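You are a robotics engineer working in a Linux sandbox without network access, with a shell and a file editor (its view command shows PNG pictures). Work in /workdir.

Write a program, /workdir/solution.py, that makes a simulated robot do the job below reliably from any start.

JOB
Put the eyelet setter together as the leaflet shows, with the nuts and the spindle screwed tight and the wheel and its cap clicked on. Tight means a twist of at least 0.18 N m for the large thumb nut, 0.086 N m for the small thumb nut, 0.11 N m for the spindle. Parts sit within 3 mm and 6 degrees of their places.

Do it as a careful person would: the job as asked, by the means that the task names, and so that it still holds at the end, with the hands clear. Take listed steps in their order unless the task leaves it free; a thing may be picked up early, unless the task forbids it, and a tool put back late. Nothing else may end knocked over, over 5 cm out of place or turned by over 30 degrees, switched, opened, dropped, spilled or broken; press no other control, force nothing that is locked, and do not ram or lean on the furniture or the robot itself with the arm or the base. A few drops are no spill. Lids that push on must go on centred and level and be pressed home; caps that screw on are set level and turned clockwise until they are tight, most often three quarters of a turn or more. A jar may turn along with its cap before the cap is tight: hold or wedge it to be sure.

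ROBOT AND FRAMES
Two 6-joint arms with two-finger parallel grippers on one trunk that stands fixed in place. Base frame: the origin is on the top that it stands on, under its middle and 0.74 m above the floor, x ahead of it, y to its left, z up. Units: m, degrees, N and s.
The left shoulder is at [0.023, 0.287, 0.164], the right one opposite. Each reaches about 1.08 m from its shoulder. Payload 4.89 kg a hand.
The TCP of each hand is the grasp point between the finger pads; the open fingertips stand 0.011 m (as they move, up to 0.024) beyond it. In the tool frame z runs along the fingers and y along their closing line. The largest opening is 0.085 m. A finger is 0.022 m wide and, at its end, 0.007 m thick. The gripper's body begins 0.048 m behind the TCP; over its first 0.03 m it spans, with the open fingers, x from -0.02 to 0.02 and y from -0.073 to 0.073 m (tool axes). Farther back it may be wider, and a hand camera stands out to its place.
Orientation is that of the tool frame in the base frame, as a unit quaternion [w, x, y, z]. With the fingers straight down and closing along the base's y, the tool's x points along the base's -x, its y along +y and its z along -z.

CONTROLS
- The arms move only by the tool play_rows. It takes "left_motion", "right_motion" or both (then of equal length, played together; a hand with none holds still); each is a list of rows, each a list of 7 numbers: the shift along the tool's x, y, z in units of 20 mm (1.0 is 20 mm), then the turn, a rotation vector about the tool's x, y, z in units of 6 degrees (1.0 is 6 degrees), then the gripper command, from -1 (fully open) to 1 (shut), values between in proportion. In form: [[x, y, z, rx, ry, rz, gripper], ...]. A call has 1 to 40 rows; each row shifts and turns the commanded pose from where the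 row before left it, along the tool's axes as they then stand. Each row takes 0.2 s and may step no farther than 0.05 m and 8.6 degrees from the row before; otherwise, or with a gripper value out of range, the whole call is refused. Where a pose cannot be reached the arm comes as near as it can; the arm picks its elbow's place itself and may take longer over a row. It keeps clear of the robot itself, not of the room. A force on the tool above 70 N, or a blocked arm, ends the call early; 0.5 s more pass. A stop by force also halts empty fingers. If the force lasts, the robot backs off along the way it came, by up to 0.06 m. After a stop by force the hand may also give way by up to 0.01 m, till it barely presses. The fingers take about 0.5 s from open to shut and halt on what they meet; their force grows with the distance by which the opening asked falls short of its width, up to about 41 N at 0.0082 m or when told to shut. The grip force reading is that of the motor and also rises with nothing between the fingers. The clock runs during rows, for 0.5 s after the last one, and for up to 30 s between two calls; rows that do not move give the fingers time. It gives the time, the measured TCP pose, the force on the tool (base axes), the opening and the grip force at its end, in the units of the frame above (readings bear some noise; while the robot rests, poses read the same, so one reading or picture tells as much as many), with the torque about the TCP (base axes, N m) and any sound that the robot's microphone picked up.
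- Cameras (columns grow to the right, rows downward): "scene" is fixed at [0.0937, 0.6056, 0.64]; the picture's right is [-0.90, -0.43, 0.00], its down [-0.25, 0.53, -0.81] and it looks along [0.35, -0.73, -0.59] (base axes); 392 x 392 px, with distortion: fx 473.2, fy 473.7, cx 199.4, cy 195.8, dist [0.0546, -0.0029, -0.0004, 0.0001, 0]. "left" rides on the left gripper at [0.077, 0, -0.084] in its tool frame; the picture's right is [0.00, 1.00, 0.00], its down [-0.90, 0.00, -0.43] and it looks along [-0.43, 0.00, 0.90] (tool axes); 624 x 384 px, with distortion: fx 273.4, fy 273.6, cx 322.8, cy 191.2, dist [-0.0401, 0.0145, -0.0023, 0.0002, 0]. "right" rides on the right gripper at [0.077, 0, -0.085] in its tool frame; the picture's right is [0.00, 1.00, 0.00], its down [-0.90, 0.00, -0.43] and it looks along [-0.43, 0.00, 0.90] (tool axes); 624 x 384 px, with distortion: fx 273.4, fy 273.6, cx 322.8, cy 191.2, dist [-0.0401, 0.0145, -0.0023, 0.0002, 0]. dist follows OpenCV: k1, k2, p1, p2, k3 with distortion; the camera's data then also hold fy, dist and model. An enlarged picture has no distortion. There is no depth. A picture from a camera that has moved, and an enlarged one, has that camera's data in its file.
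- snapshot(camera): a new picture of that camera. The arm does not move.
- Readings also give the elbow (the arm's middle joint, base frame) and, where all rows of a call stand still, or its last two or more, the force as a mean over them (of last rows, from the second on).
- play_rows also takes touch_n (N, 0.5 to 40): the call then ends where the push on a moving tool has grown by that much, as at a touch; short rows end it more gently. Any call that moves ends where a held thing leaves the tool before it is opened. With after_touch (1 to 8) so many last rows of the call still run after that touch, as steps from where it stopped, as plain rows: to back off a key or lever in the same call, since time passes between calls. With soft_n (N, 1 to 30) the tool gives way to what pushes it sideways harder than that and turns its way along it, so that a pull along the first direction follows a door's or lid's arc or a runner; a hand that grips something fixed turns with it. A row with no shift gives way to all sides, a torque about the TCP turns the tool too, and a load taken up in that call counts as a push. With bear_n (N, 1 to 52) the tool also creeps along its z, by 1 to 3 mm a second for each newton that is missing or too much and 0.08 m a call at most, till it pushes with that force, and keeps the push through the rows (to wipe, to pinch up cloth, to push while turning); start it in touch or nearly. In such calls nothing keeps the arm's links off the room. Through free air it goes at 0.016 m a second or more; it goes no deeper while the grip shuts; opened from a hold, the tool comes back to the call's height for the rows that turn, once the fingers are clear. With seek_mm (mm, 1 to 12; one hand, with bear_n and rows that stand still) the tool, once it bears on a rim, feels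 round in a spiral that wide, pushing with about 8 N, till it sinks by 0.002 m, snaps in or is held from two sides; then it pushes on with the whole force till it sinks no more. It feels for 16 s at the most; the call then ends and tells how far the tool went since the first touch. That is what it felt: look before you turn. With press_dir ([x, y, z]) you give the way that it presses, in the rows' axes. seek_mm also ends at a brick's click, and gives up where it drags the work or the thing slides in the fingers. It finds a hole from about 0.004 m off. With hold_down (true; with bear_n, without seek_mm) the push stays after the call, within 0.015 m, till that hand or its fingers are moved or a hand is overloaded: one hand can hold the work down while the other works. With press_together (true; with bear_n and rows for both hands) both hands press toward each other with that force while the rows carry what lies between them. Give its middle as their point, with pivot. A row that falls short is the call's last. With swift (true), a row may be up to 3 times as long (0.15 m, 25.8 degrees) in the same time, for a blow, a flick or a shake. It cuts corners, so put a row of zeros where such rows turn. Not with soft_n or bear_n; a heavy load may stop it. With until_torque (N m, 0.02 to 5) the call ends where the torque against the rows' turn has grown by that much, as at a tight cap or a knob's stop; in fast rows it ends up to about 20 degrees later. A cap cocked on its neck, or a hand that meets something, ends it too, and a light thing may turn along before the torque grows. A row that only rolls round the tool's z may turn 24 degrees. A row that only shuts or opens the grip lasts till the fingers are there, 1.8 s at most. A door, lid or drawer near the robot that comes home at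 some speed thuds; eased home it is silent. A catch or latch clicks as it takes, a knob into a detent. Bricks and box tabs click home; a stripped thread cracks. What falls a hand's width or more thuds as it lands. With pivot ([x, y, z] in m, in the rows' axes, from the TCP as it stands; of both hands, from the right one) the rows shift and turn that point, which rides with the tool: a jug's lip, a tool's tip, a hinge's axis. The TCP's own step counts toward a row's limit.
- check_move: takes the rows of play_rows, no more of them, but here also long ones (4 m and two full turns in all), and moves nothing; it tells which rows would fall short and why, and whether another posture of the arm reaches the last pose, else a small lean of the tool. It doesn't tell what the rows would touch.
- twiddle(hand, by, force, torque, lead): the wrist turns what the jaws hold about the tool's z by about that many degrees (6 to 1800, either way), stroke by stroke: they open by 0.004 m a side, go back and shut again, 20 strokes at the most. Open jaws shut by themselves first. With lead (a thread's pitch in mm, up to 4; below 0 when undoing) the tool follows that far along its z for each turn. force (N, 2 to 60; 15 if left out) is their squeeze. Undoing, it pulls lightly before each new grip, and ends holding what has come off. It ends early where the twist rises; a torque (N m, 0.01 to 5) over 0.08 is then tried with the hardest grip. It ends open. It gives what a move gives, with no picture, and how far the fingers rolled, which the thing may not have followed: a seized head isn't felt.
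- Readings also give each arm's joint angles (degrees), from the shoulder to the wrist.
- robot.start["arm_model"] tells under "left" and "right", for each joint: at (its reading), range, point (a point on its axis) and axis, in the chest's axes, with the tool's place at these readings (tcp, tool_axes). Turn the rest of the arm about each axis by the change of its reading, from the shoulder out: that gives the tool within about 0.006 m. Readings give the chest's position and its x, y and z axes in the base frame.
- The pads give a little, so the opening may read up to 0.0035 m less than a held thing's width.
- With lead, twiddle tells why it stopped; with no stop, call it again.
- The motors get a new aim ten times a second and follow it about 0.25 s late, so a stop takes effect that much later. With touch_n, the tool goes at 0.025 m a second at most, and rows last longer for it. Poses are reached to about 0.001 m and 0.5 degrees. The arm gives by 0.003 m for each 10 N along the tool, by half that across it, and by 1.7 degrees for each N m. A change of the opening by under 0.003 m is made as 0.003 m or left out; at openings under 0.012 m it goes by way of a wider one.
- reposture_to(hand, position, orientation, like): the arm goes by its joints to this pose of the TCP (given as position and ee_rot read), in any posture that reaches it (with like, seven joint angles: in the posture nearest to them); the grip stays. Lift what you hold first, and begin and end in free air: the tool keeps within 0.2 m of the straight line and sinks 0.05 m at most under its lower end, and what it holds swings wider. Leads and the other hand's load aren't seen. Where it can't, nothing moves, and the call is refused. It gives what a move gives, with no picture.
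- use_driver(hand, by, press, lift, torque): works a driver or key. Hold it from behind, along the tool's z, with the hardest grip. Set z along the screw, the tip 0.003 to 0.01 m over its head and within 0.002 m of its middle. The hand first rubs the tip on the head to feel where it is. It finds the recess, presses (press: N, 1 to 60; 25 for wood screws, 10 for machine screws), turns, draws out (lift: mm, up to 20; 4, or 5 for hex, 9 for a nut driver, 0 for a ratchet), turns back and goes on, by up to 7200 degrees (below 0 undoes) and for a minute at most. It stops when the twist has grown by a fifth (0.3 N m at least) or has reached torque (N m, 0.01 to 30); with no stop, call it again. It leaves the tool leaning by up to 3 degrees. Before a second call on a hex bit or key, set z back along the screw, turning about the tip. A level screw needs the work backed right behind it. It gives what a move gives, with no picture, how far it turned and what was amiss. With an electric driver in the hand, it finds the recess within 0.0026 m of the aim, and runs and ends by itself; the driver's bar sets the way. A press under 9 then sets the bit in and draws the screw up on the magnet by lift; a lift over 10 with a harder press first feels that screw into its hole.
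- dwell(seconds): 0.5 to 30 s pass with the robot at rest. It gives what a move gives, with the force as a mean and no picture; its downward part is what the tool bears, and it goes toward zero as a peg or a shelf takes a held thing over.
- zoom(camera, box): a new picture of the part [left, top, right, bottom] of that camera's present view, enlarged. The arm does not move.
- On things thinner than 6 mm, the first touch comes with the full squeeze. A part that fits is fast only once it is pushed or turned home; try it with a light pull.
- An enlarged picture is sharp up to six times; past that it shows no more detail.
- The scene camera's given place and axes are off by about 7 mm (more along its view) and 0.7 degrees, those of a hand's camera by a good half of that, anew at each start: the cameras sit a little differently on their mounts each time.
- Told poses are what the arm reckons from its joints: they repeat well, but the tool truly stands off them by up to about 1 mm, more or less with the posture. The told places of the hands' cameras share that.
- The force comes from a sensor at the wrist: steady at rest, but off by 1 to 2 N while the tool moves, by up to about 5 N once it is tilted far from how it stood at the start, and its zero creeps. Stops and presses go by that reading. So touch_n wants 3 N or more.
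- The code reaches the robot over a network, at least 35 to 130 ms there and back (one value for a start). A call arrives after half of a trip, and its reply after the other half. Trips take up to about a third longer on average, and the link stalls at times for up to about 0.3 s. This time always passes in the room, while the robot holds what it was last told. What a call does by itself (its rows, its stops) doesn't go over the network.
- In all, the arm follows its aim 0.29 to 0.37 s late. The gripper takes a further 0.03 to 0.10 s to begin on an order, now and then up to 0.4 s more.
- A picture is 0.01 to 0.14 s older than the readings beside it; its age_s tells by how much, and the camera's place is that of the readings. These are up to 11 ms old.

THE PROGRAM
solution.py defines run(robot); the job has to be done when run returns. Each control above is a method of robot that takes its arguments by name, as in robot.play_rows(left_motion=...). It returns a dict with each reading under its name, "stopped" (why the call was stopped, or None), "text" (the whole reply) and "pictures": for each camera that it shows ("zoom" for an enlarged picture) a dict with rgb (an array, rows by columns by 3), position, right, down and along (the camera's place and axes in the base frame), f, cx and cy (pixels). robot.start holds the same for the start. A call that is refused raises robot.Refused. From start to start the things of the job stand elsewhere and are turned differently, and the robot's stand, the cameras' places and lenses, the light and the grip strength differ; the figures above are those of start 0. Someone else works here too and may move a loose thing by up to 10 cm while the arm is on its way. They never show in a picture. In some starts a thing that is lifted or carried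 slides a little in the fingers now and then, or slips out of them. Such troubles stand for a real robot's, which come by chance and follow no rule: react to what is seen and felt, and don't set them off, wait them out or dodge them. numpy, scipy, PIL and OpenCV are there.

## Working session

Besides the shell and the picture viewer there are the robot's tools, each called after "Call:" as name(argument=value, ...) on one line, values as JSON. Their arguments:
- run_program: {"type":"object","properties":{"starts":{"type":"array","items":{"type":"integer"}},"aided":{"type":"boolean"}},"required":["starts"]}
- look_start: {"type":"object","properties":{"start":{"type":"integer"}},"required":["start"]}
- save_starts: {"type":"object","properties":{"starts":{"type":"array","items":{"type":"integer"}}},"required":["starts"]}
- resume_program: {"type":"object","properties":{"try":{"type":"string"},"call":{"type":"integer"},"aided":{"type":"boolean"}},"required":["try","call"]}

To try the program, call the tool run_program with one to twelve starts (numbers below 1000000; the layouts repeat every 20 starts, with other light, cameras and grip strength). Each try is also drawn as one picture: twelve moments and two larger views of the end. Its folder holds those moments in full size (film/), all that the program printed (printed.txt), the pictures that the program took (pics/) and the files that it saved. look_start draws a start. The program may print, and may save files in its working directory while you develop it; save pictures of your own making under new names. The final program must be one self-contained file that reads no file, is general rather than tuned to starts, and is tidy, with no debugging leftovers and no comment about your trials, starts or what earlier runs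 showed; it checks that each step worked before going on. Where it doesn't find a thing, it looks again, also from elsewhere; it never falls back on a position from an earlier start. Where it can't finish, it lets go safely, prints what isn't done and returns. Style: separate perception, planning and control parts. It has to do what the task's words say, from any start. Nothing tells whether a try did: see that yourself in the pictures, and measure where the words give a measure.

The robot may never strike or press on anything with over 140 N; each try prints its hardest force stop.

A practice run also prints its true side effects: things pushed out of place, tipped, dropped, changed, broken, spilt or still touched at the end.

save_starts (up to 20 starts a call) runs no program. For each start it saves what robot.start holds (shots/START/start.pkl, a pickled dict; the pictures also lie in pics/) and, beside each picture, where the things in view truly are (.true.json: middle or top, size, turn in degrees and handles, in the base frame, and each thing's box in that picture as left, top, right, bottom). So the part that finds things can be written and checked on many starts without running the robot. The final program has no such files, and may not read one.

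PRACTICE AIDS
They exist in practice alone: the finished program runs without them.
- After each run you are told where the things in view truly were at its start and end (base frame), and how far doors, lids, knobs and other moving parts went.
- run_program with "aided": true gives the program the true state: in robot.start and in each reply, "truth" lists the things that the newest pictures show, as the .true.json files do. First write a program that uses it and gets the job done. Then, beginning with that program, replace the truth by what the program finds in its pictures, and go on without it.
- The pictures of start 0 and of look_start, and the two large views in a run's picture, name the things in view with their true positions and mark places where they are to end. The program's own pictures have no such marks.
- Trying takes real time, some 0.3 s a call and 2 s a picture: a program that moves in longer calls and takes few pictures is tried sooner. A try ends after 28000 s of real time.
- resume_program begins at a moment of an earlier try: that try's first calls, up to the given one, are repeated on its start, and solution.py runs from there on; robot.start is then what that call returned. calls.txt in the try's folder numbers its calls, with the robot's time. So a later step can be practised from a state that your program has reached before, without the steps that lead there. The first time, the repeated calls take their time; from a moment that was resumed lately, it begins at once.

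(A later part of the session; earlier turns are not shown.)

```bash
cd /workdir && cat src/d_see.py src/e_find.py
```

```text
# ======================================================================================
# Perception: pictures, and fitting shapes to their edges
# ======================================================================================

def told_camera(picture):
    axes = np.array([picture["right"], picture["down"], picture["along"]]).T
    return Pose(picture["position"], Rotation.from_matrix(axes).as_matrix())


@dataclass
class CameraFix:
    """How a hand's camera really sits, in the frame in which it is told to sit."""
    pose: Pose = field(default_factory=Pose)


class View:
    """A picture without distortion, and the camera that took it."""

    def __init__(self, picture, fix, tool, gap):
        self.picture, self.fix, self.tool, self.gap = picture, fix, tool, gap
        self.rgb = np.ascontiguousarray(picture["rgb"])
        self.f, self.centre = picture["f"], np.array([picture["cx"], picture["cy"]])
        self.size = np.array(self.rgb.shape[1::-1])
        self.told = told_camera(picture)
        self.smooth = cv2.GaussianBlur(self.rgb.astype(np.float32), (0, 0), 0.8)
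        self.fingers = Thing(Kind("fingers", Shape(finger_boxes(gap))), tool)

    @property
    def pose(self):
        return self.told @ self.fix.pose

    @cached_property
    def colours(self):
        return colour_masks(self)

    def shrunk(self, scale):
        rgb = cv2.resize(self.rgb, None, fx=scale, fy=scale, interpolation=cv2.INTER_AREA)
        cx, cy = (self.centre + 0.5) * scale - 0.5
        return View({**self.picture, "rgb": rgb, "f": self.f * scale, "cx": cx, "cy": cy}, self.fix, self.tool, self.gap)

    def project(self, points):
        seen = self.pose.local(points)
        return seen[..., :2] / np.maximum(seen[..., 2:], 1e-3) * self.f + self.centre

    def shows(self, pixels, border=3):
        return ((pixels > border) & (pixels < self.size - 1 - border)).all(axis=-1)

    def pixel_size(self, point):
        return max(float(self.pose.local(point)[2]), 0.02) / self.f

    def rays(self, pixels):
        flat = (np.asarray(pixels, float) - self.centre) / self.f
        return np.concatenate([flat, np.ones_like(flat[..., :1])], axis=-1) @ self.pose.R.T

    def on_level(self, pixels, z):
        """Where the rays through the pixels meet the level z."""
        eye, rays = self.pose.p, self.rays(pixels)
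        return eye + rays * (z - eye[2]) / np.minimum(rays[..., 2:], -0.05)

    def on_surface(self, pixels, thing):
        """Where the rays through the pixels first meet a thing, and which of them do."""
        pose, shape = self.pose, thing.kind.shape
        depths = norm(thing.middle - pose.p) + np.arange(-shape.radius, shape.radius, 0.4 * MM)
        points = pose.p + unit(self.rays(pixels))[:, None] * depths[:, None]
        inside = shape.contains(thing.pose.local(points), 0.4 * MM)
        return points[np.arange(len(points)), inside.argmax(axis=1)], inside.any(axis=1)

    def sample(self, image, pixels):
        pixels = pixels.astype(np.float32)
        return cv2.remap(image, pixels[..., 0], pixels[..., 1], cv2.INTER_LINEAR, borderMode=cv2.BORDER_REPLICATE)

    def cover(self, things, grown=0):
        """The pixels that the things take up, and those so many pixels around them."""
        mask = np.zeros(self.rgb.shape[:2], np.uint8)
        for thing in things:
            for hull in thing.kind.shape.hulls:
                pixels = np.clip(self.project(thing.pose.at(hull)), -2e4, 2e4)
                cv2.fillConvexPoly(mask, cv2.convexHull(pixels.round().astype(np.int32)), 1)
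        if grown:
            mask = cv2.dilate(mask, cv2.getStructuringElement(cv2.MORPH_ELLIPSE, (2 * grown + 1, 2 * grown + 1)))
        return mask.astype(bool)

    def outline(self, thing, others=()):
        """The points of a thing's edges that this picture shows, and their tangents, in the thing's frame."""
        eye = self.pose.p
        points, tangents = thing.kind.shape.edges(thing.pose.local(eye))
        rays = unit(points - thing.pose.local(eye))
        keep = self.shows(self.project(thing.pose.at(points))) & (np.abs((rays * tangents).sum(axis=1)) < 0.98)
        points, tangents = points[keep], tangents[keep]
        keep = ~thing.kind.shape.hides(points, thing.pose.local(eye))
        toward = unit(eye - thing.middle)
        for other in (self.fingers, *others):
            apart = norm(np.cross(other.middle - thing.middle, toward))
            if other is not thing and apart < other.kind.shape.radius + thing.kind.shape.radius:
                margin = 1.0 * MM if other is self.fingers else -0.12 * MM
                keep[keep] = ~other.hides(thing.pose.at(points[keep]), eye, margin)
        return points[keep], tangents[keep]

    def normals(self, points, tangents):
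        pixels = self.project(points)
        along = unit(self.project(points + tangents * 0.1 * MM) - pixels)
        return pixels, np.c_[-along[:, 1], along[:, 0]]

    def nearest_edges(self, pixels, normals, reach):
        """Along each normal: how many pixels away the likeliest edge lies, and how clear it is (0 to 1)."""
        steps = np.arange(-reach - 2, reach + 3)
        along = np.c_[normals[:, 1], -normals[:, 0]]
        strips = [self.sample(self.smooth, (pixels + side * along)[:, None] + normals[:, None] * steps[:, None])
                  for side in (-1.5, 0, 1.5)]
        profile = sum(strips) / 3
        across = np.linalg.norm(profile[:, 2:] - profile[:, :-2], axis=2) / 2
        askew = np.linalg.norm(strips[2] - strips[0], axis=2)[:, 2:-2] / 3
        slope, steps = across[:, 1:-1], steps[2:-2]
        peak = (slope >= across[:, :-2]) & (slope > across[:, 2:])
        clear = peak * slope ** 2 / (slope ** 2 + (2 * askew) ** 2 + 9)
        best = (clear * slope / (slope + 5) * np.exp(-(steps / reach) ** 2)).argmax(axis=1)
        rows = np.arange(len(best))
        a, b, c = (across[rows, best + k] for k in range(3))
        return steps[best] + np.clip((a - c) / np.minimum(2 * (a - 2 * b + c), -1e-6), -0.5, 0.5), clear[rows, best]


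def leeway(across=50.0, up=0.4, tilt=0.15, spin=30.0):
    """How far a pose may be off: millimetres along, and degrees about, the level axes and the vertical."""
    return np.r_[across * MM, across * MM, up * MM, np.radians([tilt, tilt, spin])]


def twist_between(a, b):
    return np.r_[b.p - a.p, Rotation.from_matrix(b.R @ a.R.T).as_rotvec()]


def edge_equations(view, pose, points, tangents, reach):
    """How the edge points move with a twist of the pose and of the camera, where they should go, and their weight."""
    points = pose.at(points)
    pixels, normals = view.normals(points, tangents @ pose.R.T)
    size = view.pixel_size(points.mean(axis=0))
    offsets, clear = view.nearest_edges(pixels, normals, int(np.clip(np.ceil(reach / size), 2, 40)))
    seen = view.pose.local(points)
    in_camera = np.c_[normals, -(normals * seen[:, :2]).sum(axis=1) / seen[:, 2]] * view.f / seen[:, 2:]
    in_world = in_camera @ view.pose.R.T
    turned = view.fix.pose.R.T
    jacobian = np.c_[in_world, np.cross(points - pose.p, in_world), -in_camera @ turned,
                     -np.cross(seen, in_camera) @ turned]
    noise = max(0.6, 0.15 * MM / size)
    return jacobian / noise, offsets / noise, clear * min(1.0, 60 / len(points)), np.full(len(points), reach / size / noise)


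def fit(views, things, spread, reach=2.0 * MM, others=(), near=None, fix=None, axes=np.eye(3)):
    """Moves the things, as one body, till their edges lie on those of the pictures; gives their new poses.

    spread says how far they may be off along and about the axes, and near = (point, distance) favours the edges
    around a point. With fix, the camera's mount is put right as well.
    """
    first = Pose(things[0].middle)
    frame, relative = first, [first.inverse() @ thing.pose for thing in things]
    unknowns = 12 if fix else 6
    weighed = block_diag(axes, axes, np.eye(6)) / np.r_[spread, [6 * MM] * 3, np.radians([0.6] * 3)]
    stiffness = (weighed @ weighed.T)[:unknowns, :unknowns]
    reaches = np.r_[np.geomspace(reach, 0.3 * MM, 4 + int(np.log2(1 + reach / MM))), 0.3 * MM]
    for step, reach in enumerate(reaches):
        if step % 3 == 0:
            moved = [Thing(thing.kind, frame @ pose) for thing, pose in zip(things, relative)]
            outlines = []
            for view in views:
                found = [(pose, *view.outline(thing, [*moved, *others])) for thing, pose in zip(moved, relative)]
                points = np.vstack([pose.at(p) for pose, p, _ in found])
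                if len(points) >= 8:
                    outlines.append((view, points, np.vstack([t @ pose.R.T for pose, _, t in found])))
        if not outlines:
            break
        equations = [edge_equations(view, frame, points, tangents, reach) for view, points, tangents in outlines]
        jacobian, offsets, weights, scale = (np.concatenate(column) for column in zip(*equations))
        jacobian = jacobian[:, :unknowns]
        if near:
            apart = np.linalg.norm(frame.at(np.vstack([points for _, points, _ in outlines])) - near[0], axis=1)
            weights = weights * 4 / (1 + (apart / near[1]) ** 4)
        so_far = np.r_[twist_between(first, frame), twist_between(Pose(), fix.pose) if fix else []]
        change = np.zeros(unknowns)
        for shrink in 0.7 ** np.arange(1, 7):
            robust = weights / (1 + ((offsets - jacobian @ change) / np.maximum(1.0, scale * shrink)) ** 2)
            change = np.linalg.solve(jacobian.T @ (jacobian * robust[:, None]) + stiffness,
                                     jacobian.T @ (robust * offsets) - stiffness @ so_far)
        frame = frame.nudged(change[:6])
        if fix:
            fix.pose = fix.pose.nudged(change[6:])
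    return [frame @ pose for pose in relative]


# ======================================================================================
# Perception: finding things
# ======================================================================================

DIRECTIONS = 8


def colour_masks(view):
    """Where the picture could show each material, glare and reflections allowed for."""
    hue, sat, value = cv2.split(cv2.cvtColor(view.smooth / 255, cv2.COLOR_RGB2HSV))

    def tint(first, last, palest, deepest=1.0):
        return ((hue - first) % 360 < last - first) & (sat >= palest) & (sat <= deepest)

    white = (value > 0.9) & (sat < 0.14)
    glints = cv2.dilate(cv2.morphologyEx(value, cv2.MORPH_TOPHAT, np.ones((7, 7))), np.ones((3, 3))) > 0.12
    return {"red": tint(-25, 13, 0.1), "orange": tint(10, 35, 0.38), "brass": tint(25, 75, 0.1) | white,
            "green": tint(100, 182, 0.15), "wood": tint(20, 65, 0.1, 0.7) | white,
            "black": ((value < 0.38) | ((sat < 0.24) & (value < 0.75))) & ~glints,
            "steel": (sat < 0.22) | tint(185, 260, 0) | tint(15, 65, 0, 0.55) | (value < 0.3),
            "mat": tint(190, 226, 0.12, 0.52) & (value > 0.3),
            "table": tint(22, 66, 0.03, 0.58) & (value > 0.4)}


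def coil_match(view, spring):
    """How well light and dark alternate all over a spring, as its coils do from the side, and not around it."""
    value, step = view.smooth.max(axis=2), int(2.5 * MM / view.pixel_size(spring.middle)) + 1
    window = np.ones((2 * step + 1,) * 2)
    striped = cv2.erode(value, window) < 0.7 * cv2.dilate(value, window)
    within, around = view.cover([spring]), view.cover([spring], 3 * step) & ~view.cover([spring], step + 1)
    contrast = striped[within].mean() - 0.5 * striped[around].mean()
    return float(np.interp(contrast, [0.5, 0.9], [0, 1]))


def edge_maps(view):
    """For each of some directions, how clear an edge lies across it at or beside each pixel; and the edges' strength."""
    dx, dy = (cv2.Sobel(view.smooth, cv2.CV_32F, *order, scale=1 / 8) for order in ((1, 0), (0, 1)))
    xx, yy, xy = (dx * dx).sum(axis=2), (dy * dy).sum(axis=2), (dx * dy).sum(axis=2)
    power = np.hypot(xx - yy, 2 * xy)
    angle = np.arctan2(2 * xy, xx - yy) / 2
    grid = np.stack(np.meshgrid(*map(np.arange, view.size)), axis=-1)
    step = np.stack([np.cos(angle), np.sin(angle)], axis=-1)
    ridge = (power >= view.sample(power, grid + step)) & (power >= view.sample(power, grid - step))
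    clear = ridge * power / (power + 40)
    maps = [cv2.dilate(clear * np.cos(angle - k * np.pi / DIRECTIONS) ** 12, np.ones((3, 3))) for k in range(DIRECTIONS)]
    return np.array([cv2.GaussianBlur(m.astype(np.float32), (0, 0), 0.7) for m in maps]), np.sqrt(power)


def edge_match(view, thing, others=()):
    """How much of a thing's outline a picture bears out, from 0 to 1; None if it shows too little of it."""
    points, tangents = view.outline(thing, others)
    if len(points) < 25:
        return None
    pixels, normals = view.normals(thing.pose.at(points), tangents @ thing.pose.R.T)
    slack = max(0.9, 0.35 * MM / view.pixel_size(thing.middle))
    offsets, clear = view.nearest_edges(pixels, normals, int(np.ceil(1.5 * slack)))
    return float((clear * np.exp(-0.5 * (offsets / slack) ** 2)).mean()) / thing.kind.crisp


def match(view, thing, others=()):
    """The same, lowered where the colour or the texture is wrong."""
    edges = edge_match(view, thing, others)
    if edges is None:
        return None
    eye = view.pose.p
    before = [other for other in others if norm(other.middle - eye) < norm(thing.middle - eye) and other.kind.colour]
    holes = [Thing(Kind("hole", Shape([hole])), thing.pose) for hole in thing.kind.shape.bores]
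    face = view.cover([thing]) & ~view.cover([view.fingers, *holes, *before])
    if not face.any():
        return edges
    if thing.kind is SPRING and 45 < thing.pose.tilt < 135:
        edges = (0.4 + 0.5 * edges) * coil_match(view, thing)
    return edges * min(1.0, view.colours[thing.kind.colour][face].mean() / 0.65)


def attitudes(kind, stage):
    """The ways in which a thing may lie. Stage 0: as it is laid out; 1: fallen over; 2: leaning on something."""
    step = min(15.0, 0.25 / kind.shape.radius)
    half_turn = not kind.round and kind is not FENCE

    def around(rotation, step=step, whole=360):
        return [turn(Z, yaw) @ rotation for yaw in np.arange(0, whole, step)]

    if not kind.round:
        tilts = [[np.eye(3)], [turn(X, 90)], [turn(X, a) for a in (30, 60, 120, 150)]][stage]
        return [R for tilt in tilts for R in around(tilt, whole=180 if half_turn else 360)]
    if kind is SPINDLE:
        return [around(turn(Y, 90)), [np.eye(3), turn(Y, 180)], around(turn(Y, 70)) + around(turn(Y, 110))][stage]
    if stage == 0:
        return [np.eye(3)]
    if stage == 1:
        return around(turn(Y, 90), whole=180) if kind.reversible else around(turn(Y, 90)) + [turn(Y, 180)]
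    return [R for tilt in range(18, 80 if kind.reversible else 170, 18) for R in around(turn(Y, tilt), 24)]


class Search:
    """One picture, prepared for the search of things that lie on the bench."""

    PAD = 130

    def __init__(self, view, bench):
        self.bench = bench
        middle = view.on_level(view.size / 2, 0)
        self.view = view = view.shrunk(min(1.0, view.pixel_size(middle) / (0.9 * MM)))
        maps, strength = edge_maps(view)
        plain = view.colours["table"]
        for ground, colour in ((bench.mat, "mat"), (bench.plate, "green")):
            cover = view.cover([ground])
            rim = cv2.morphologyEx(cover.astype(np.uint8), cv2.MORPH_GRADIENT, np.ones((7, 7))).astype(bool)
            plain = np.where(cover, view.colours[colour], plain) | rim
        odd = cv2.morphologyEx((~plain | (strength > 25)).astype(np.uint8), cv2.MORPH_CLOSE, np.ones((5, 5)))
        known = [view.fingers, Thing(TRIM, bench.base.pose), *(thing for thing in bench.things if thing is not bench.base)]
        places = view.on_level(np.stack(np.meshgrid(*map(np.arange, view.size)), axis=-1), 0)
        self.free = odd.astype(bool) & ~view.cover(known, 2) & bench.holds(places)
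        maps[:, view.cover(known)] = 0.25
        self.maps = np.pad(maps, ((0, 0), (self.PAD,) * 2, (self.PAD,) * 2), constant_values=0.25)

    def strike_out(self, thing):
        self.free &= ~self.view.cover([thing], 2)

    def windows(self, colour):
        """Boxes of pixels in which the middle of a thing of that colour could be."""
        mask = cv2.morphologyEx((self.free & self.view.colours[colour]).astype(np.uint8), cv2.MORPH_CLOSE, np.ones((15, 15)))
        mask = cv2.morphologyEx(mask, cv2.MORPH_OPEN, np.ones((7, 7)))
        for rows, columns in ndimage.find_objects(ndimage.label(mask)[0]):
            us, vs = (np.linspace(s.start, s.stop, (s.stop - s.start) // 50 + 2).astype(int) for s in (columns, rows))
            for u0, u1 in zip(us, us[1:]):
                for v0, v1 in zip(vs, vs[1:]):
                    if mask[v0:v1, u0:u1].sum() > 40:
                        yield u0, v0, u1, v1

    def guesses(self, kind, rotations):
        """For each window the best rough pose."""
        view, shape = self.view, kind.shape
        tinted = np.pad((self.free & view.colours[kind.colour]).astype(np.float32), self.PAD)
        for u0, v0, u1, v1 in self.windows(kind.colour):
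            anchor = np.array([u0 + u1, v0 + v1]) // 2
            floor = self.bench.floor(view.on_level(anchor, self.bench.plate.top + 8 * MM))
            if floor <= MAT_TOP:
                floor = min(self.bench.floor(view.on_level(anchor, 15 * MM)), MAT_TOP)
            maps = sliding_window_view(self.maps, (v1 - v0, u1 - u0), axis=(1, 2))
            tints = sliding_window_view(tinted, (v1 - v0, u1 - u0))

            def corners(pixels):
                return (np.clip(np.round(pixels - anchor), -self.PAD, self.PAD).astype(int) + self.PAD + [u0, v0]).T[::-1]

            best = None
            for rotation in rotations:
                height = floor - ((shape.vertices - shape.middle) @ rotation[2]).min()
                pose = Pose(view.on_level(anchor, height) - rotation @ shape.middle, rotation)
                points, tangents, face = rough_looks(shape, tuple(np.round(unit(pose.local(view.pose.p) - shape.middle) * 6)))
                pixels, normals = view.normals(pose.at(points), tangents @ rotation.T)
                bins = np.round(np.arctan2(normals[:, 1], normals[:, 0]) / np.pi * DIRECTIONS).astype(int) % DIRECTIONS
                total = maps[(bins, *corners(pixels))].mean(axis=0)
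                total *= np.minimum(1.0, tints[tuple(corners(view.project(pose.at(face))))].mean(axis=0) / 0.6)
                if best is None or total.max() > best.score:
                    v, u = np.unravel_index(total.argmax(), total.shape)
                    middle = view.on_level([u0 + u, v0 + v], height)
                    best = Thing(kind, Pose(middle - rotation @ shape.middle, rotation), float(total.max()))
            yield best


def some(items, count):
    """So many of the items at most, evenly spread, with the first and the last."""
    return [items[i] for i in np.linspace(0, len(items) - 1, min(len(items), count)).astype(int)]


@lru_cache(maxsize=None)
def rough_looks(shape, direction):
    """Some of the edge points that a shape shows from afar, their tangents, and some points within its outline."""
    eye = shape.middle + 0.4 * unit(direction)
    points, tangents = shape.edges(eye)
    shown = some(np.flatnonzero(~shape.hides(points, eye) & (np.abs(tangents @ unit(direction)) < 0.97)), 90)
    inner = shape.middle + 0.8 * (shape.skin - shape.middle)
    return points[shown], tangents[shown], inner[some(np.flatnonzero(shape.contains(inner, MM)), 30)]


def alike(a, b, distance):
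    axis = 2 if a.kind.round else 0
    return norm(a.middle - b.middle) < distance and angle_between(a.pose.R[:, axis], b.pose.R[:, axis]) < 22


def confirm(views, guess, others, spread, reach=3 * MM):
    """Fits a guess to each picture that shows it; gives the fit that they bear out best, with their mean score."""
    fits = []
    for view in views:
        if view.shows(view.project(guess.middle), 8):
            thing = Thing(guess.kind, fit([view], [guess], spread, reach, others)[0])
            thing.score = match(view, thing, others)
            fits += [thing] * (thing.score is not None)
    fits.sort(key=lambda thing: -thing.score)
    scores = [np.mean([min(other.score, 1.0 if alike(thing, other, 7 * MM) else 0.2) ** 0.5 for other in fits]) ** 2
              for thing in fits]
    return Thing(guess.kind, fits[np.argmax(scores)].pose, float(max(scores))) if fits else Thing(guess.kind, guess.pose)


STAGE_LEEWAY = leeway(5, 0.5, 0.3, 10), leeway(5, 1, 4, 10), leeway(5, 5, 15, 15)


def distinct(guesses, count):
    """The best guesses, without those that repeat a better one."""
    kept = []
    for guess in sorted(guesses, key=lambda guess: -guess.score):
        if not any(alike(guess, other, 4 * MM) for other in kept):
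            kept.append(guess)
    return kept[:count]
```

```bash
cd /workdir && cat src/e_know.py src/g_control.py
```

```text
def best_explanation(candidates, wanted, least):
    """The set of candidates with the best scores in which none overlap and no kind is there too often."""
    if not candidates:
        return []
    rows = [[thing.kind is kind for thing in candidates] for kind in wanted]
    limits = list(wanted.values())
    for i, a in enumerate(candidates):
        for b in candidates[:i]:
            if a.overlaps(b):
                rows.append([thing is a or thing is b for thing in candidates])
                limits.append(1)
    gains = np.array([thing.score - 0.8 * least for thing in candidates])
    chosen = milp(-gains, constraints=LinearConstraint(np.array(rows, float), ub=limits), integrality=1, bounds=Bounds(0, 1)).x
    return [thing for thing, take in zip(candidates, chosen) if take > 0.5]


def right_way_up(thing):
    """Turns a thing's frame over if it fits as well that way and stands nearer upright then."""
    if thing.kind.reversible and thing.pose.tilt > 90:
        thing.pose = thing.pose.turned(turn(thing.pose.R[:, 0], 180), thing.middle)
    return thing


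def find_base(view):
    """Rough places of what could be the base, the likeliest first."""
    mask = cv2.morphologyEx(view.colours["green"].astype(np.uint8), cv2.MORPH_OPEN, np.ones((3, 3)))
    slab_size = BASE.shape.solids[0].high - BASE.shape.solids[0].low
    places = []
    for contour in cv2.findContours(mask, cv2.RETR_EXTERNAL, cv2.CHAIN_APPROX_NONE)[0]:
        points = view.on_level(contour[:, 0], MAT_TOP + slab_size[2])[:, :2]
        middle, sides, yaw = cv2.minAreaRect(points.astype(np.float32))
        misfit = norm(np.sort(sides) - slab_size[:2])
        if misfit < 0.06:
            places.append((misfit, Pose([*middle, MAT_TOP], turn(Z, yaw + 90 * (sides[0] > sides[1])))))
    return [pose for _, pose in sorted(places, key=lambda place: place[0])]


class Bench:
    """What is known of the work place and of where the parts are."""

    def __init__(self, base, arm_feet):
        self.base = Thing(BASE, base)
        self.mat = Thing(MAT, Pose(base.p + [0.09, 0, -MAT_TOP]))
        self.leaflet = Thing(LEAFLET, Pose(base.p + [0.157, 0, 0], turn(Y, -54)))
        self.mast = Thing(MAST, Pose())
        self.robot = [self.mast] + [Thing(ARM_FOOT, Pose([*foot[:2], 0])) for foot in arm_feet]
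        self.holders, self.loose, self.fitted = [], [], []

    @property
    def setter(self):
        return [self.base, *self.fitted]

    @property
    def plate(self):
        return Thing(PLATE, self.base.pose)

    @property
    def things(self):
        return [*self.setter, *self.holders, *self.loose, self.leaflet, *self.robot]

    @property
    def top(self):
        return max(thing.top for thing in self.setter)

    def missing(self):
        return Counter(step.kind for step in STEPS) - Counter(thing.kind for thing in self.loose + self.fitted)

    def floor(self, points, margin=0.0):
        """The height of what lies under points: the table, the mat or the base's plate."""
        height = 0.0
        for ground, top in ((self.mat, MAT_TOP), (self.plate, MAT_TOP + PLATE.shape.high[2])):
            over = (np.abs(ground.pose.local(points)[..., :2]) < ground.kind.shape.high[:2] + margin).all(axis=-1)
            height = np.where(over, top, height)
        return height[()]

    def holds(self, points):
        """Whether parts could lie at these places."""
        return (points[..., 0] > 0.02) & (np.abs(points[..., 1] - self.mat.pose.p[1]) < 0.42)

    def empty_holders(self, but):
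        taken = [thing.middle for thing in self.loose if thing is not but]
        return [holder for holder in self.holders if all(norm((holder.middle - middle)[:2]) > 0.015 for middle in taken)]

    def in_holder(self, kind, holder):
        return Pose(holder.pose.p + Z * (HOLDER.shape.high[2] - kind.shank))

    def fit_furniture(self, views):
        self.mat.pose = fit(views, [self.mat], leeway(30, 0.01, 0.01, 3), 15 * MM, self.things)[0]
        self.leaflet.pose = fit(views, [self.leaflet], leeway(30, 0.01, 0.5, 3), 15 * MM)[0]

    def search(self, views, bars=(0.42, 0.42, 0.3)):
        """Looks in the pictures for the parts that aren't accounted for; bars are the least scores of each stage."""
        searches = [Search(view, self) for view in views]
        candidates = []
        for stage, least in enumerate(bars):
            wanted = self.missing() + Counter({HOLDER: 4 * (not self.holders)})
            for kind, count in wanted.items():
                guesses = [guess for search in searches for guess in search.guesses(kind, attitudes(kind, stage))]
                for guess in distinct(guesses, count + 4):
                    candidates.append(confirm(views, guess, self.things, STAGE_LEEWAY[stage]))
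            self.adopt(candidates, wanted, least, searches)
            candidates += [confirm(views, Thing(kind, self.in_holder(kind, holder)), self.things, leeway(0.5))
                           for kind in self.missing() if kind.shank for holder in self.holders if stage == 0]
            self.adopt(candidates, self.missing(), least, searches)
            if not self.missing():
                break

    def adopt(self, candidates, wanted, least, searches):
        possible = [thing for thing in candidates
                    if thing.kind in wanted and thing.score > least and not any(map(thing.overlaps, self.things))]
        for thing in best_explanation(possible, wanted, least):
            (self.holders if thing.kind is HOLDER else self.loose).append(right_way_up(thing))
            for search in searches:
                search.strike_out(thing)

    def move_setter(self, pose):
        """Puts the base there, and with it all that is fitted."""
        change = pose @ self.base.pose.inverse()
        for thing in self.setter:
            thing.pose = change @ thing.pose

    def locate_setter(self, view, point, others=()):
        """Finds the base anew in a picture, most exactly around a point; True if the picture bears it out."""
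        others, before, fits = [*self.loose, *self.holders, *others], self.base.pose, []
        for shift in [np.zeros(3), *circle(0.012, 6), *circle(0.028, 10)]:
            self.move_setter(before.shifted(shift))
            for reach, near in ((8 * MM if fits else 5 * MM, None), (1 * MM, (point, 0.07))):
                self.move_setter(fit([view], self.setter, leeway(10, 0.01, 0.01, 5), reach, others, near)[0])
            fits.append(Thing(BASE, self.base.pose, edge_match(view, self.base, [*self.fitted, *others]) or 0.0))
            if fits[-1].score > 0.48:
                break
        best = max(fits, key=lambda found: found.score + 0.03 * (found is fits[0]))
        self.base.score = best.score
        self.move_setter(best.pose if best.score > 0.3 else before)
        return best.score > 0.3

    def seat(self, step):
        """Where the step's part belongs."""
        seat = self.base.pose @ step.seat
        if step.host is not BASE:
            host = self.host(step)
            seat.p[:2] = host.pose.at(Z * host.kind.shape.high[2])[:2]
        return seat

    def host(self, step):
        return next(thing for thing in self.setter if thing.kind is step.host)

    def look_above_seat(self, views, step, heights):
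        """The step's part at whichever of these heights above its place the pictures bear out best."""
        fits = [confirm(views, Thing(step.kind, self.seat(step).shifted(Z * height)), self.setter, leeway(0.6, 0.05, 0.05, 1), MM)
                for height in heights]
        return max(fits, key=lambda thing: thing.score + 0.1 * (thing is fits[0]))


def squared(thing):
    """The nearest attitude in which a thing stands, or lies on its side."""
    pose = thing.pose
    return turn(turn(Z, heading(pose.axis)) @ Y, -wrap(pose.tilt, 90)) @ pose.R


def resting(kind, rotation, spot, floor):
    """The pose of a thing that is turned so and rests on the floor with its middle over the spot."""
    shape = kind.shape
    middle = np.r_[spot[:2], floor - ((shape.vertices - shape.middle) @ rotation[2]).min()]
    return Pose(middle - rotation @ shape.middle, rotation)


def look_from_around(views, thing, floor, others):
    """A thing's exact pose, from several pictures: flat on the floor, unless they show clearly that it isn't."""
    flat = Thing(thing.kind, resting(thing.kind, squared(thing), thing.middle, floor))
    fits = [Thing(thing.kind, fit(views, [start], spread, 2 * MM, others)[0])
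            for start, spread in ((flat, leeway(5, 0.3, 0.3, 10)), (thing, leeway(5, 3, 10, 10)))]
    flat_score, free_score = (np.mean([edge_match(view, found, others) or 0.0 for view in views]) for found in fits)
    return fits[int(free_score * thing.kind.crisp > 1.1 * flat_score)].pose


def turned_over(thing):
    """The poses in which a thing looks much the same."""
    kind, pose = thing.kind, thing.pose
    if kind is FENCE:
        return [pose.turned(turn(pose.axis, 180), thing.middle)]
    hold = kind.holds[0]
    pivot = pose.at(Z * (hold.low + hold.high) / 2) if abs(pose.tilt - 90) < 20 else thing.middle
    return [] if kind.reversible else [pose.turned(turn(pose.R[:, 0], 180), pivot)]


def look_closely(view, thing, others):
    """A resting thing's exact pose and score, from a picture taken close by."""
    fits = [confirm([view], Thing(thing.kind, pose), others, leeway(8, 0.05, 0.05, 10))
            for pose in (thing.pose, *turned_over(thing))]
    fits = [confirm([view], found, others, leeway(2, 0.05, 0.05, 3)) for found in fits]
    return max(fits, key=lambda found: found.score)


def look_in_jaws(view, kind, held):
    """A thing that the jaws hold about so, with its pose in the tool frame."""
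    spread = np.r_[np.array([6, 0.5, 0.05]) * MM, np.radians([0.1] * 3)]
    thing = Thing(kind, fit([view], [Thing(kind, view.tool @ held)], spread, axes=view.tool.R)[0])
    return Thing(kind, view.tool.inverse() @ thing.pose, edge_match(view, thing) or 0.0)


def grain(view):
    """At each pixel a vector that points at twice the angle of the edge there, and is as long as that is clear."""
    doubled = np.arange(DIRECTIONS) * 2 * np.pi / DIRECTIONS
    return np.einsum("kvu,kc->vuc", edge_maps(view)[0], np.c_[np.cos(doubled), np.sin(doubled)]).astype(np.float32)


class Load(Thing):
    """A part in the hand, with its pose in the tool frame. It is known by the edges that it showed when it was taken.

    A slide between the pads is given as millimetres along the tool's x and z, and degrees about its y.
    """

    def __init__(self, kind, pose, width, view):
        super().__init__(kind, pose, score=1.0)
        self.width, self.taken, self.slide = width, pose, np.zeros(3)
        edges, held = grain(view), Thing(kind, view.tool @ pose)
        pixels = np.array(some(np.argwhere(view.cover([held], 1) & (np.linalg.norm(edges, axis=2) > 0.5)), 900))
        points, hit = view.on_surface(pixels[:, ::-1], held)
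        hit &= ~view.fingers.hides(points, view.pose.p, 0.7 * MM)
        self.marks, self.grain = view.tool.local(points[hit]), edges[tuple(pixels[hit].T)]

    @property
    def known(self):
        """Whether the last picture showed how it sits."""
        return self.score > 0.33

    def moved(self, slide):
        return Pose().turned(turn(Y, slide[2]), Z * 0.8 * tip_reach(self.width)).shifted([slide[0] * MM, 0, slide[1] * MM])

    def likeliest(self, view, edges, shown, slide, steps, counts):
        """Of the slides on a grid around this one, the one that the shown marks bear out best, and how well."""
        across, along, angles = (at + step * np.arange(-n, n + 1) for at, step, n in zip(slide, steps, counts))
        shifts = np.array(list(product(across, along)))
        slides, scores = [], []
        for angle in angles:
            marks = self.moved([0, 0, angle]).at(self.marks[shown]) + (shifts * MM @ [X, Z])[:, None]
            seen = view.sample(edges, view.project(view.tool.at(marks)))
            scores += list((seen * self.grain[shown]).sum(axis=(1, 2)) / (self.grain[shown] ** 2).sum())
            slides += [np.r_[shift, angle] for shift in shifts]
        best = np.argmax(scores - np.abs(slides - self.slide) @ [0.008, 0.003, 0.003])
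        return slides[best], float(scores[best])

    def follow(self, view, others):
        """Brings the pose up to date with a new picture, in which the others may hide some of the marks."""
        marks = (view.tool @ self.moved(self.slide)).at(self.marks)
        shown = ~np.any([other.hides(marks, view.pose.p, 0.8 * MM) for other in others], axis=0)
        if shown.sum() < 100:
            self.score = 0.0
            return
        edges = grain(view)
        blurred = cv2.GaussianBlur(edges, (0, 0), 0.3 * MM / view.pixel_size(marks.mean(axis=0)))
        rough = self.likeliest(view, blurred, shown, self.slide + [0, 4, 0], (0.5, 0.67, 2), (10, 12, 8))[0]
        self.score = self.likeliest(view, edges, shown, self.slide, (0, 0, 0), (0, 0, 0))[1]
        for slide in (self.slide, rough):
            for scale in (1, 1, 0.4):
                slide, score = self.likeliest(view, edges, shown, slide, scale * np.array([0.25, 0.33, 1]), (3, 3, 2))
            if score > max(self.score + 0.04, 0.38):
                self.slide, self.score, self.pose = slide, score, self.moved(slide) @ self.taken

# ======================================================================================
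# Control
# ======================================================================================

ROW_SHIFT, ROW_TURN, MOST_ROWS = 0.02, 6.0, 40
GIVE = 0.4 * MM                     # of the arm along the tool, for each newton
READING_NOISE = np.diag(np.repeat([0.3 * MM, np.radians(0.12)], 3) ** 2)


def rows_between(start, poses, openings):
    """The rows of play_rows that lead from start through the poses, each with its opening of the jaws."""
    rows = []
    for pose, opening in zip(poses, np.broadcast_to(openings, len(poses))):
        step = start.inverse() @ pose
        spin = np.degrees(Rotation.from_matrix(step.R).as_rotvec())
        rows.append(np.r_[step.p / ROW_SHIFT, spin / ROW_TURN, np.clip(1 - 2 * opening / WIDEST_GAP, -1, 1)].round(7).tolist())
        start = pose
    return rows


def rolled(start, degrees, step=23.5):
    """The poses of a clockwise roll about the tool's axis."""
    count = int(np.ceil(abs(degrees) / step))
    return [start.turned(turn(start.axis, degrees * (i + 1) / count)) for i in range(count)]


class Hand:
    """One arm: its readings and the moves that it can make.

    Rows start from the commanded pose, which can't be read. So it is tracked here as aim, with the covariance doubt.
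    """

    def __init__(self, robot, side):
        self.robot, self.side = robot, side
        self.arm = Arm(robot.start, side)
        self.opening = WIDEST_GAP
        self.snaps = 0              # heard so far
        self.read(robot.start)
        self.lose_aim()
        picture = robot.start["pictures"][side]
        self.lens = picture["f"], np.array([picture["cx"], picture["cy"]]), np.array(picture["rgb"].shape[1::-1])
        self.told_mount = self.arm.tool_at_start.inverse() @ told_camera(picture)
        self.fix = CameraFix()

    # ---- readings

    def read(self, reply):
        w, x, y, z = reply[self.side + "_ee_rot"]
        self.pose = Pose(reply[self.side + "_position"], Rotation.from_quat([x, y, z, w]).as_matrix())
        self.force = np.array(reply[self.side + "_force"])
        self.torque = np.array(reply[self.side + "_wrist_torque"])
        self.gap = reply[self.side + "_finger_gap"]
        self.grip = reply[self.side + "_grip_force"]
        self.stopped = reply["stopped"]
        self.snaps += "snap" in reply.get("heard", "")

    def learn_aim(self):
        """Takes a reading in free air as one more noisy measure of the commanded pose."""
        if not self.is_at(self.aim):
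            return self.lose_aim()
        gain = self.doubt @ np.linalg.inv(self.doubt + READING_NOISE)
        self.aim = self.aim.nudged(gain @ twist_between(self.aim, self.pose))
        self.doubt = self.doubt - gain @ self.doubt + 0.02 * READING_NOISE

    def lose_aim(self):
        """After a call that moved the commanded pose by itself."""
        self.aim, self.doubt = self.pose, READING_NOISE

    def rest(self, seconds=0.5):
        """Gives the mean force at rest."""
        self.read(self.robot.dwell(seconds=seconds))
        return self.force

    # ---- moves

    def play(self, poses, openings=None, **options):
        """Runs one call through the poses; True if nothing stopped it."""
        rows = rows_between(self.aim, poses, self.opening if openings is None else openings)
        self.read(self.robot.play_rows(**{self.side + "_motion": rows}, **options))
        lever = np.eye(6)
        lever[:3, 3:] = np.cross(np.eye(3), poses[-1].p - self.aim.p).T
        self.aim, self.doubt = poses[-1], lever @ self.doubt @ lever.T
        if openings is not None:
            self.opening = openings[-1]
        if self.stopped and "touch_n" not in options:
            self.lose_aim()
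        return self.stopped is None

    def travel(self, *goals, step=0.04):
        """Goes through the goals in free air; True if the hand arrived."""
        for way in (goals, goals[-1:]):
            poses = self.arm.path(self.aim, way, step)
            for first in range(0, len(poses), MOST_ROWS):
                if not self.play(poses[first:first + MOST_ROWS]):
                    return False
            if not self.is_at(self.aim):
                self.rest(1.0)
            self.learn_aim()
            if self.is_at(goals[-1]):
                return True
        return False

    def is_at(self, pose):
        miss = twist_between(pose, self.pose)
        return norm(miss[:3]) < 3 * MM and norm(miss[3:]) < np.radians(1.5)

    def feel_down(self, goal, heights, newtons):
        """Goes through heights above the goal, a row each, until something is felt; True if it was."""
        for first in range(0, len(heights), MOST_ROWS):
            if not self.play([goal.shifted(Z * height) for height in heights[first:first + MOST_ROWS]], touch_n=newtons):
                self.aim = goal.shifted(Z * (self.pose.p[2] - goal.p[2]))
                self.doubt[2, 2] += READING_NOISE[2, 2]
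                return True
        return False

    def nudge(self, shift):
        """A small move, after which the readings are a steady mean."""
        self.play([self.aim.shifted(shift)] * 4)

    def feel_round(self, newtons, radii):
        """Bears on what the tool has met and slides round on it, ever wider, until it sinks; True if it did."""
        centre, level = self.aim, self.pose.p[2]
        for shift in chain([np.zeros(3)], *(circle(radius, round(5.5 * radius / MM)) for radius in radii)):
            self.play([centre.shifted(shift - Z * newtons * GIVE)] * 2)
            if level - self.pose.p[2] > max(0.8 * MM, 0.4 * newtons * GIVE):
                return True
        self.nudge(centre.p - self.aim.p)
        return False

    def press(self, newtons):
        """Pushes down harder and harder, up to this force, until something snaps; then eases off."""
        snaps, start, idle = self.snaps, self.aim.p[2], self.force[2]
        while self.snaps == snaps and self.force[2] - idle < newtons and start - self.pose.p[2] < 6 * MM:
            self.nudge(-Z * 1.5 * MM)
            if self.stopped:
                break
        self.nudge(Z * (self.pose.p[2] - self.aim.p[2]))

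    def jaws(self, opening):
        self.play([self.aim], [opening])

    def regrip(self, pose, wide, tight):
        """Lets go, rolls back to the pose, and takes hold again."""
        poses = self.arm.path(self.aim, [self.aim.turned(turn_between(self.aim.axis, pose.axis))], 0.01)
        poses += self.arm.path(poses[-1], [Pose(pose.p, poses[-1].R), pose], 0.01)
        self.play([self.aim, *poses, pose, pose], [wide] * (len(poses) + 2) + [tight])

    def twist(self, degrees, torque):
        """Rolls clockwise until the torque has grown by so much; True if it has."""
        if self.play(rolled(self.aim, degrees), until_torque=torque):
            return False
        self.rest()
        self.lose_aim()
        return True

    def wind_up(self, degrees, torque):
        """Rolls clockwise bit by bit until it bears this torque; gives the most that it bore."""
        most = 0.0
        for pose in rolled(self.aim, degrees, 2.0):
            self.play([pose] * 2)
            most = max(most, self.torque[2])
            if most > torque:
                break
        return most

    def can_reach(self, *goals):
        rows = rows_between(self.aim, some(self.arm.path(self.aim, goals, 0.04), MOST_ROWS), self.opening)
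        try:
            return "fall short" not in self.robot.check_move(**{self.side + "_motion": rows})["text"]
        except self.robot.Refused:
            return False

    # ---- camera

    @property
    def camera(self):
        return self.pose @ self.told_mount @ self.fix.pose

    def photo(self, point, width):
        """An enlarged picture that shows about this width around a point."""
        f, centre, size = self.lens
        seen = self.camera.local(point)
        half = np.clip(f * width / seen[2], size[0] / 6, size[0]) * size / size[0] / 2
        middle = np.clip(centre + f * seen[:2] / seen[2], half, size - half)
        box = [float(v) for v in (*(middle - half), *(middle + half))]
        picture = self.robot.zoom(camera=self.side, box=box)["pictures"]["zoom"]
        return View(picture, self.fix, told_camera(picture) @ self.told_mount.inverse(), self.gap)
```

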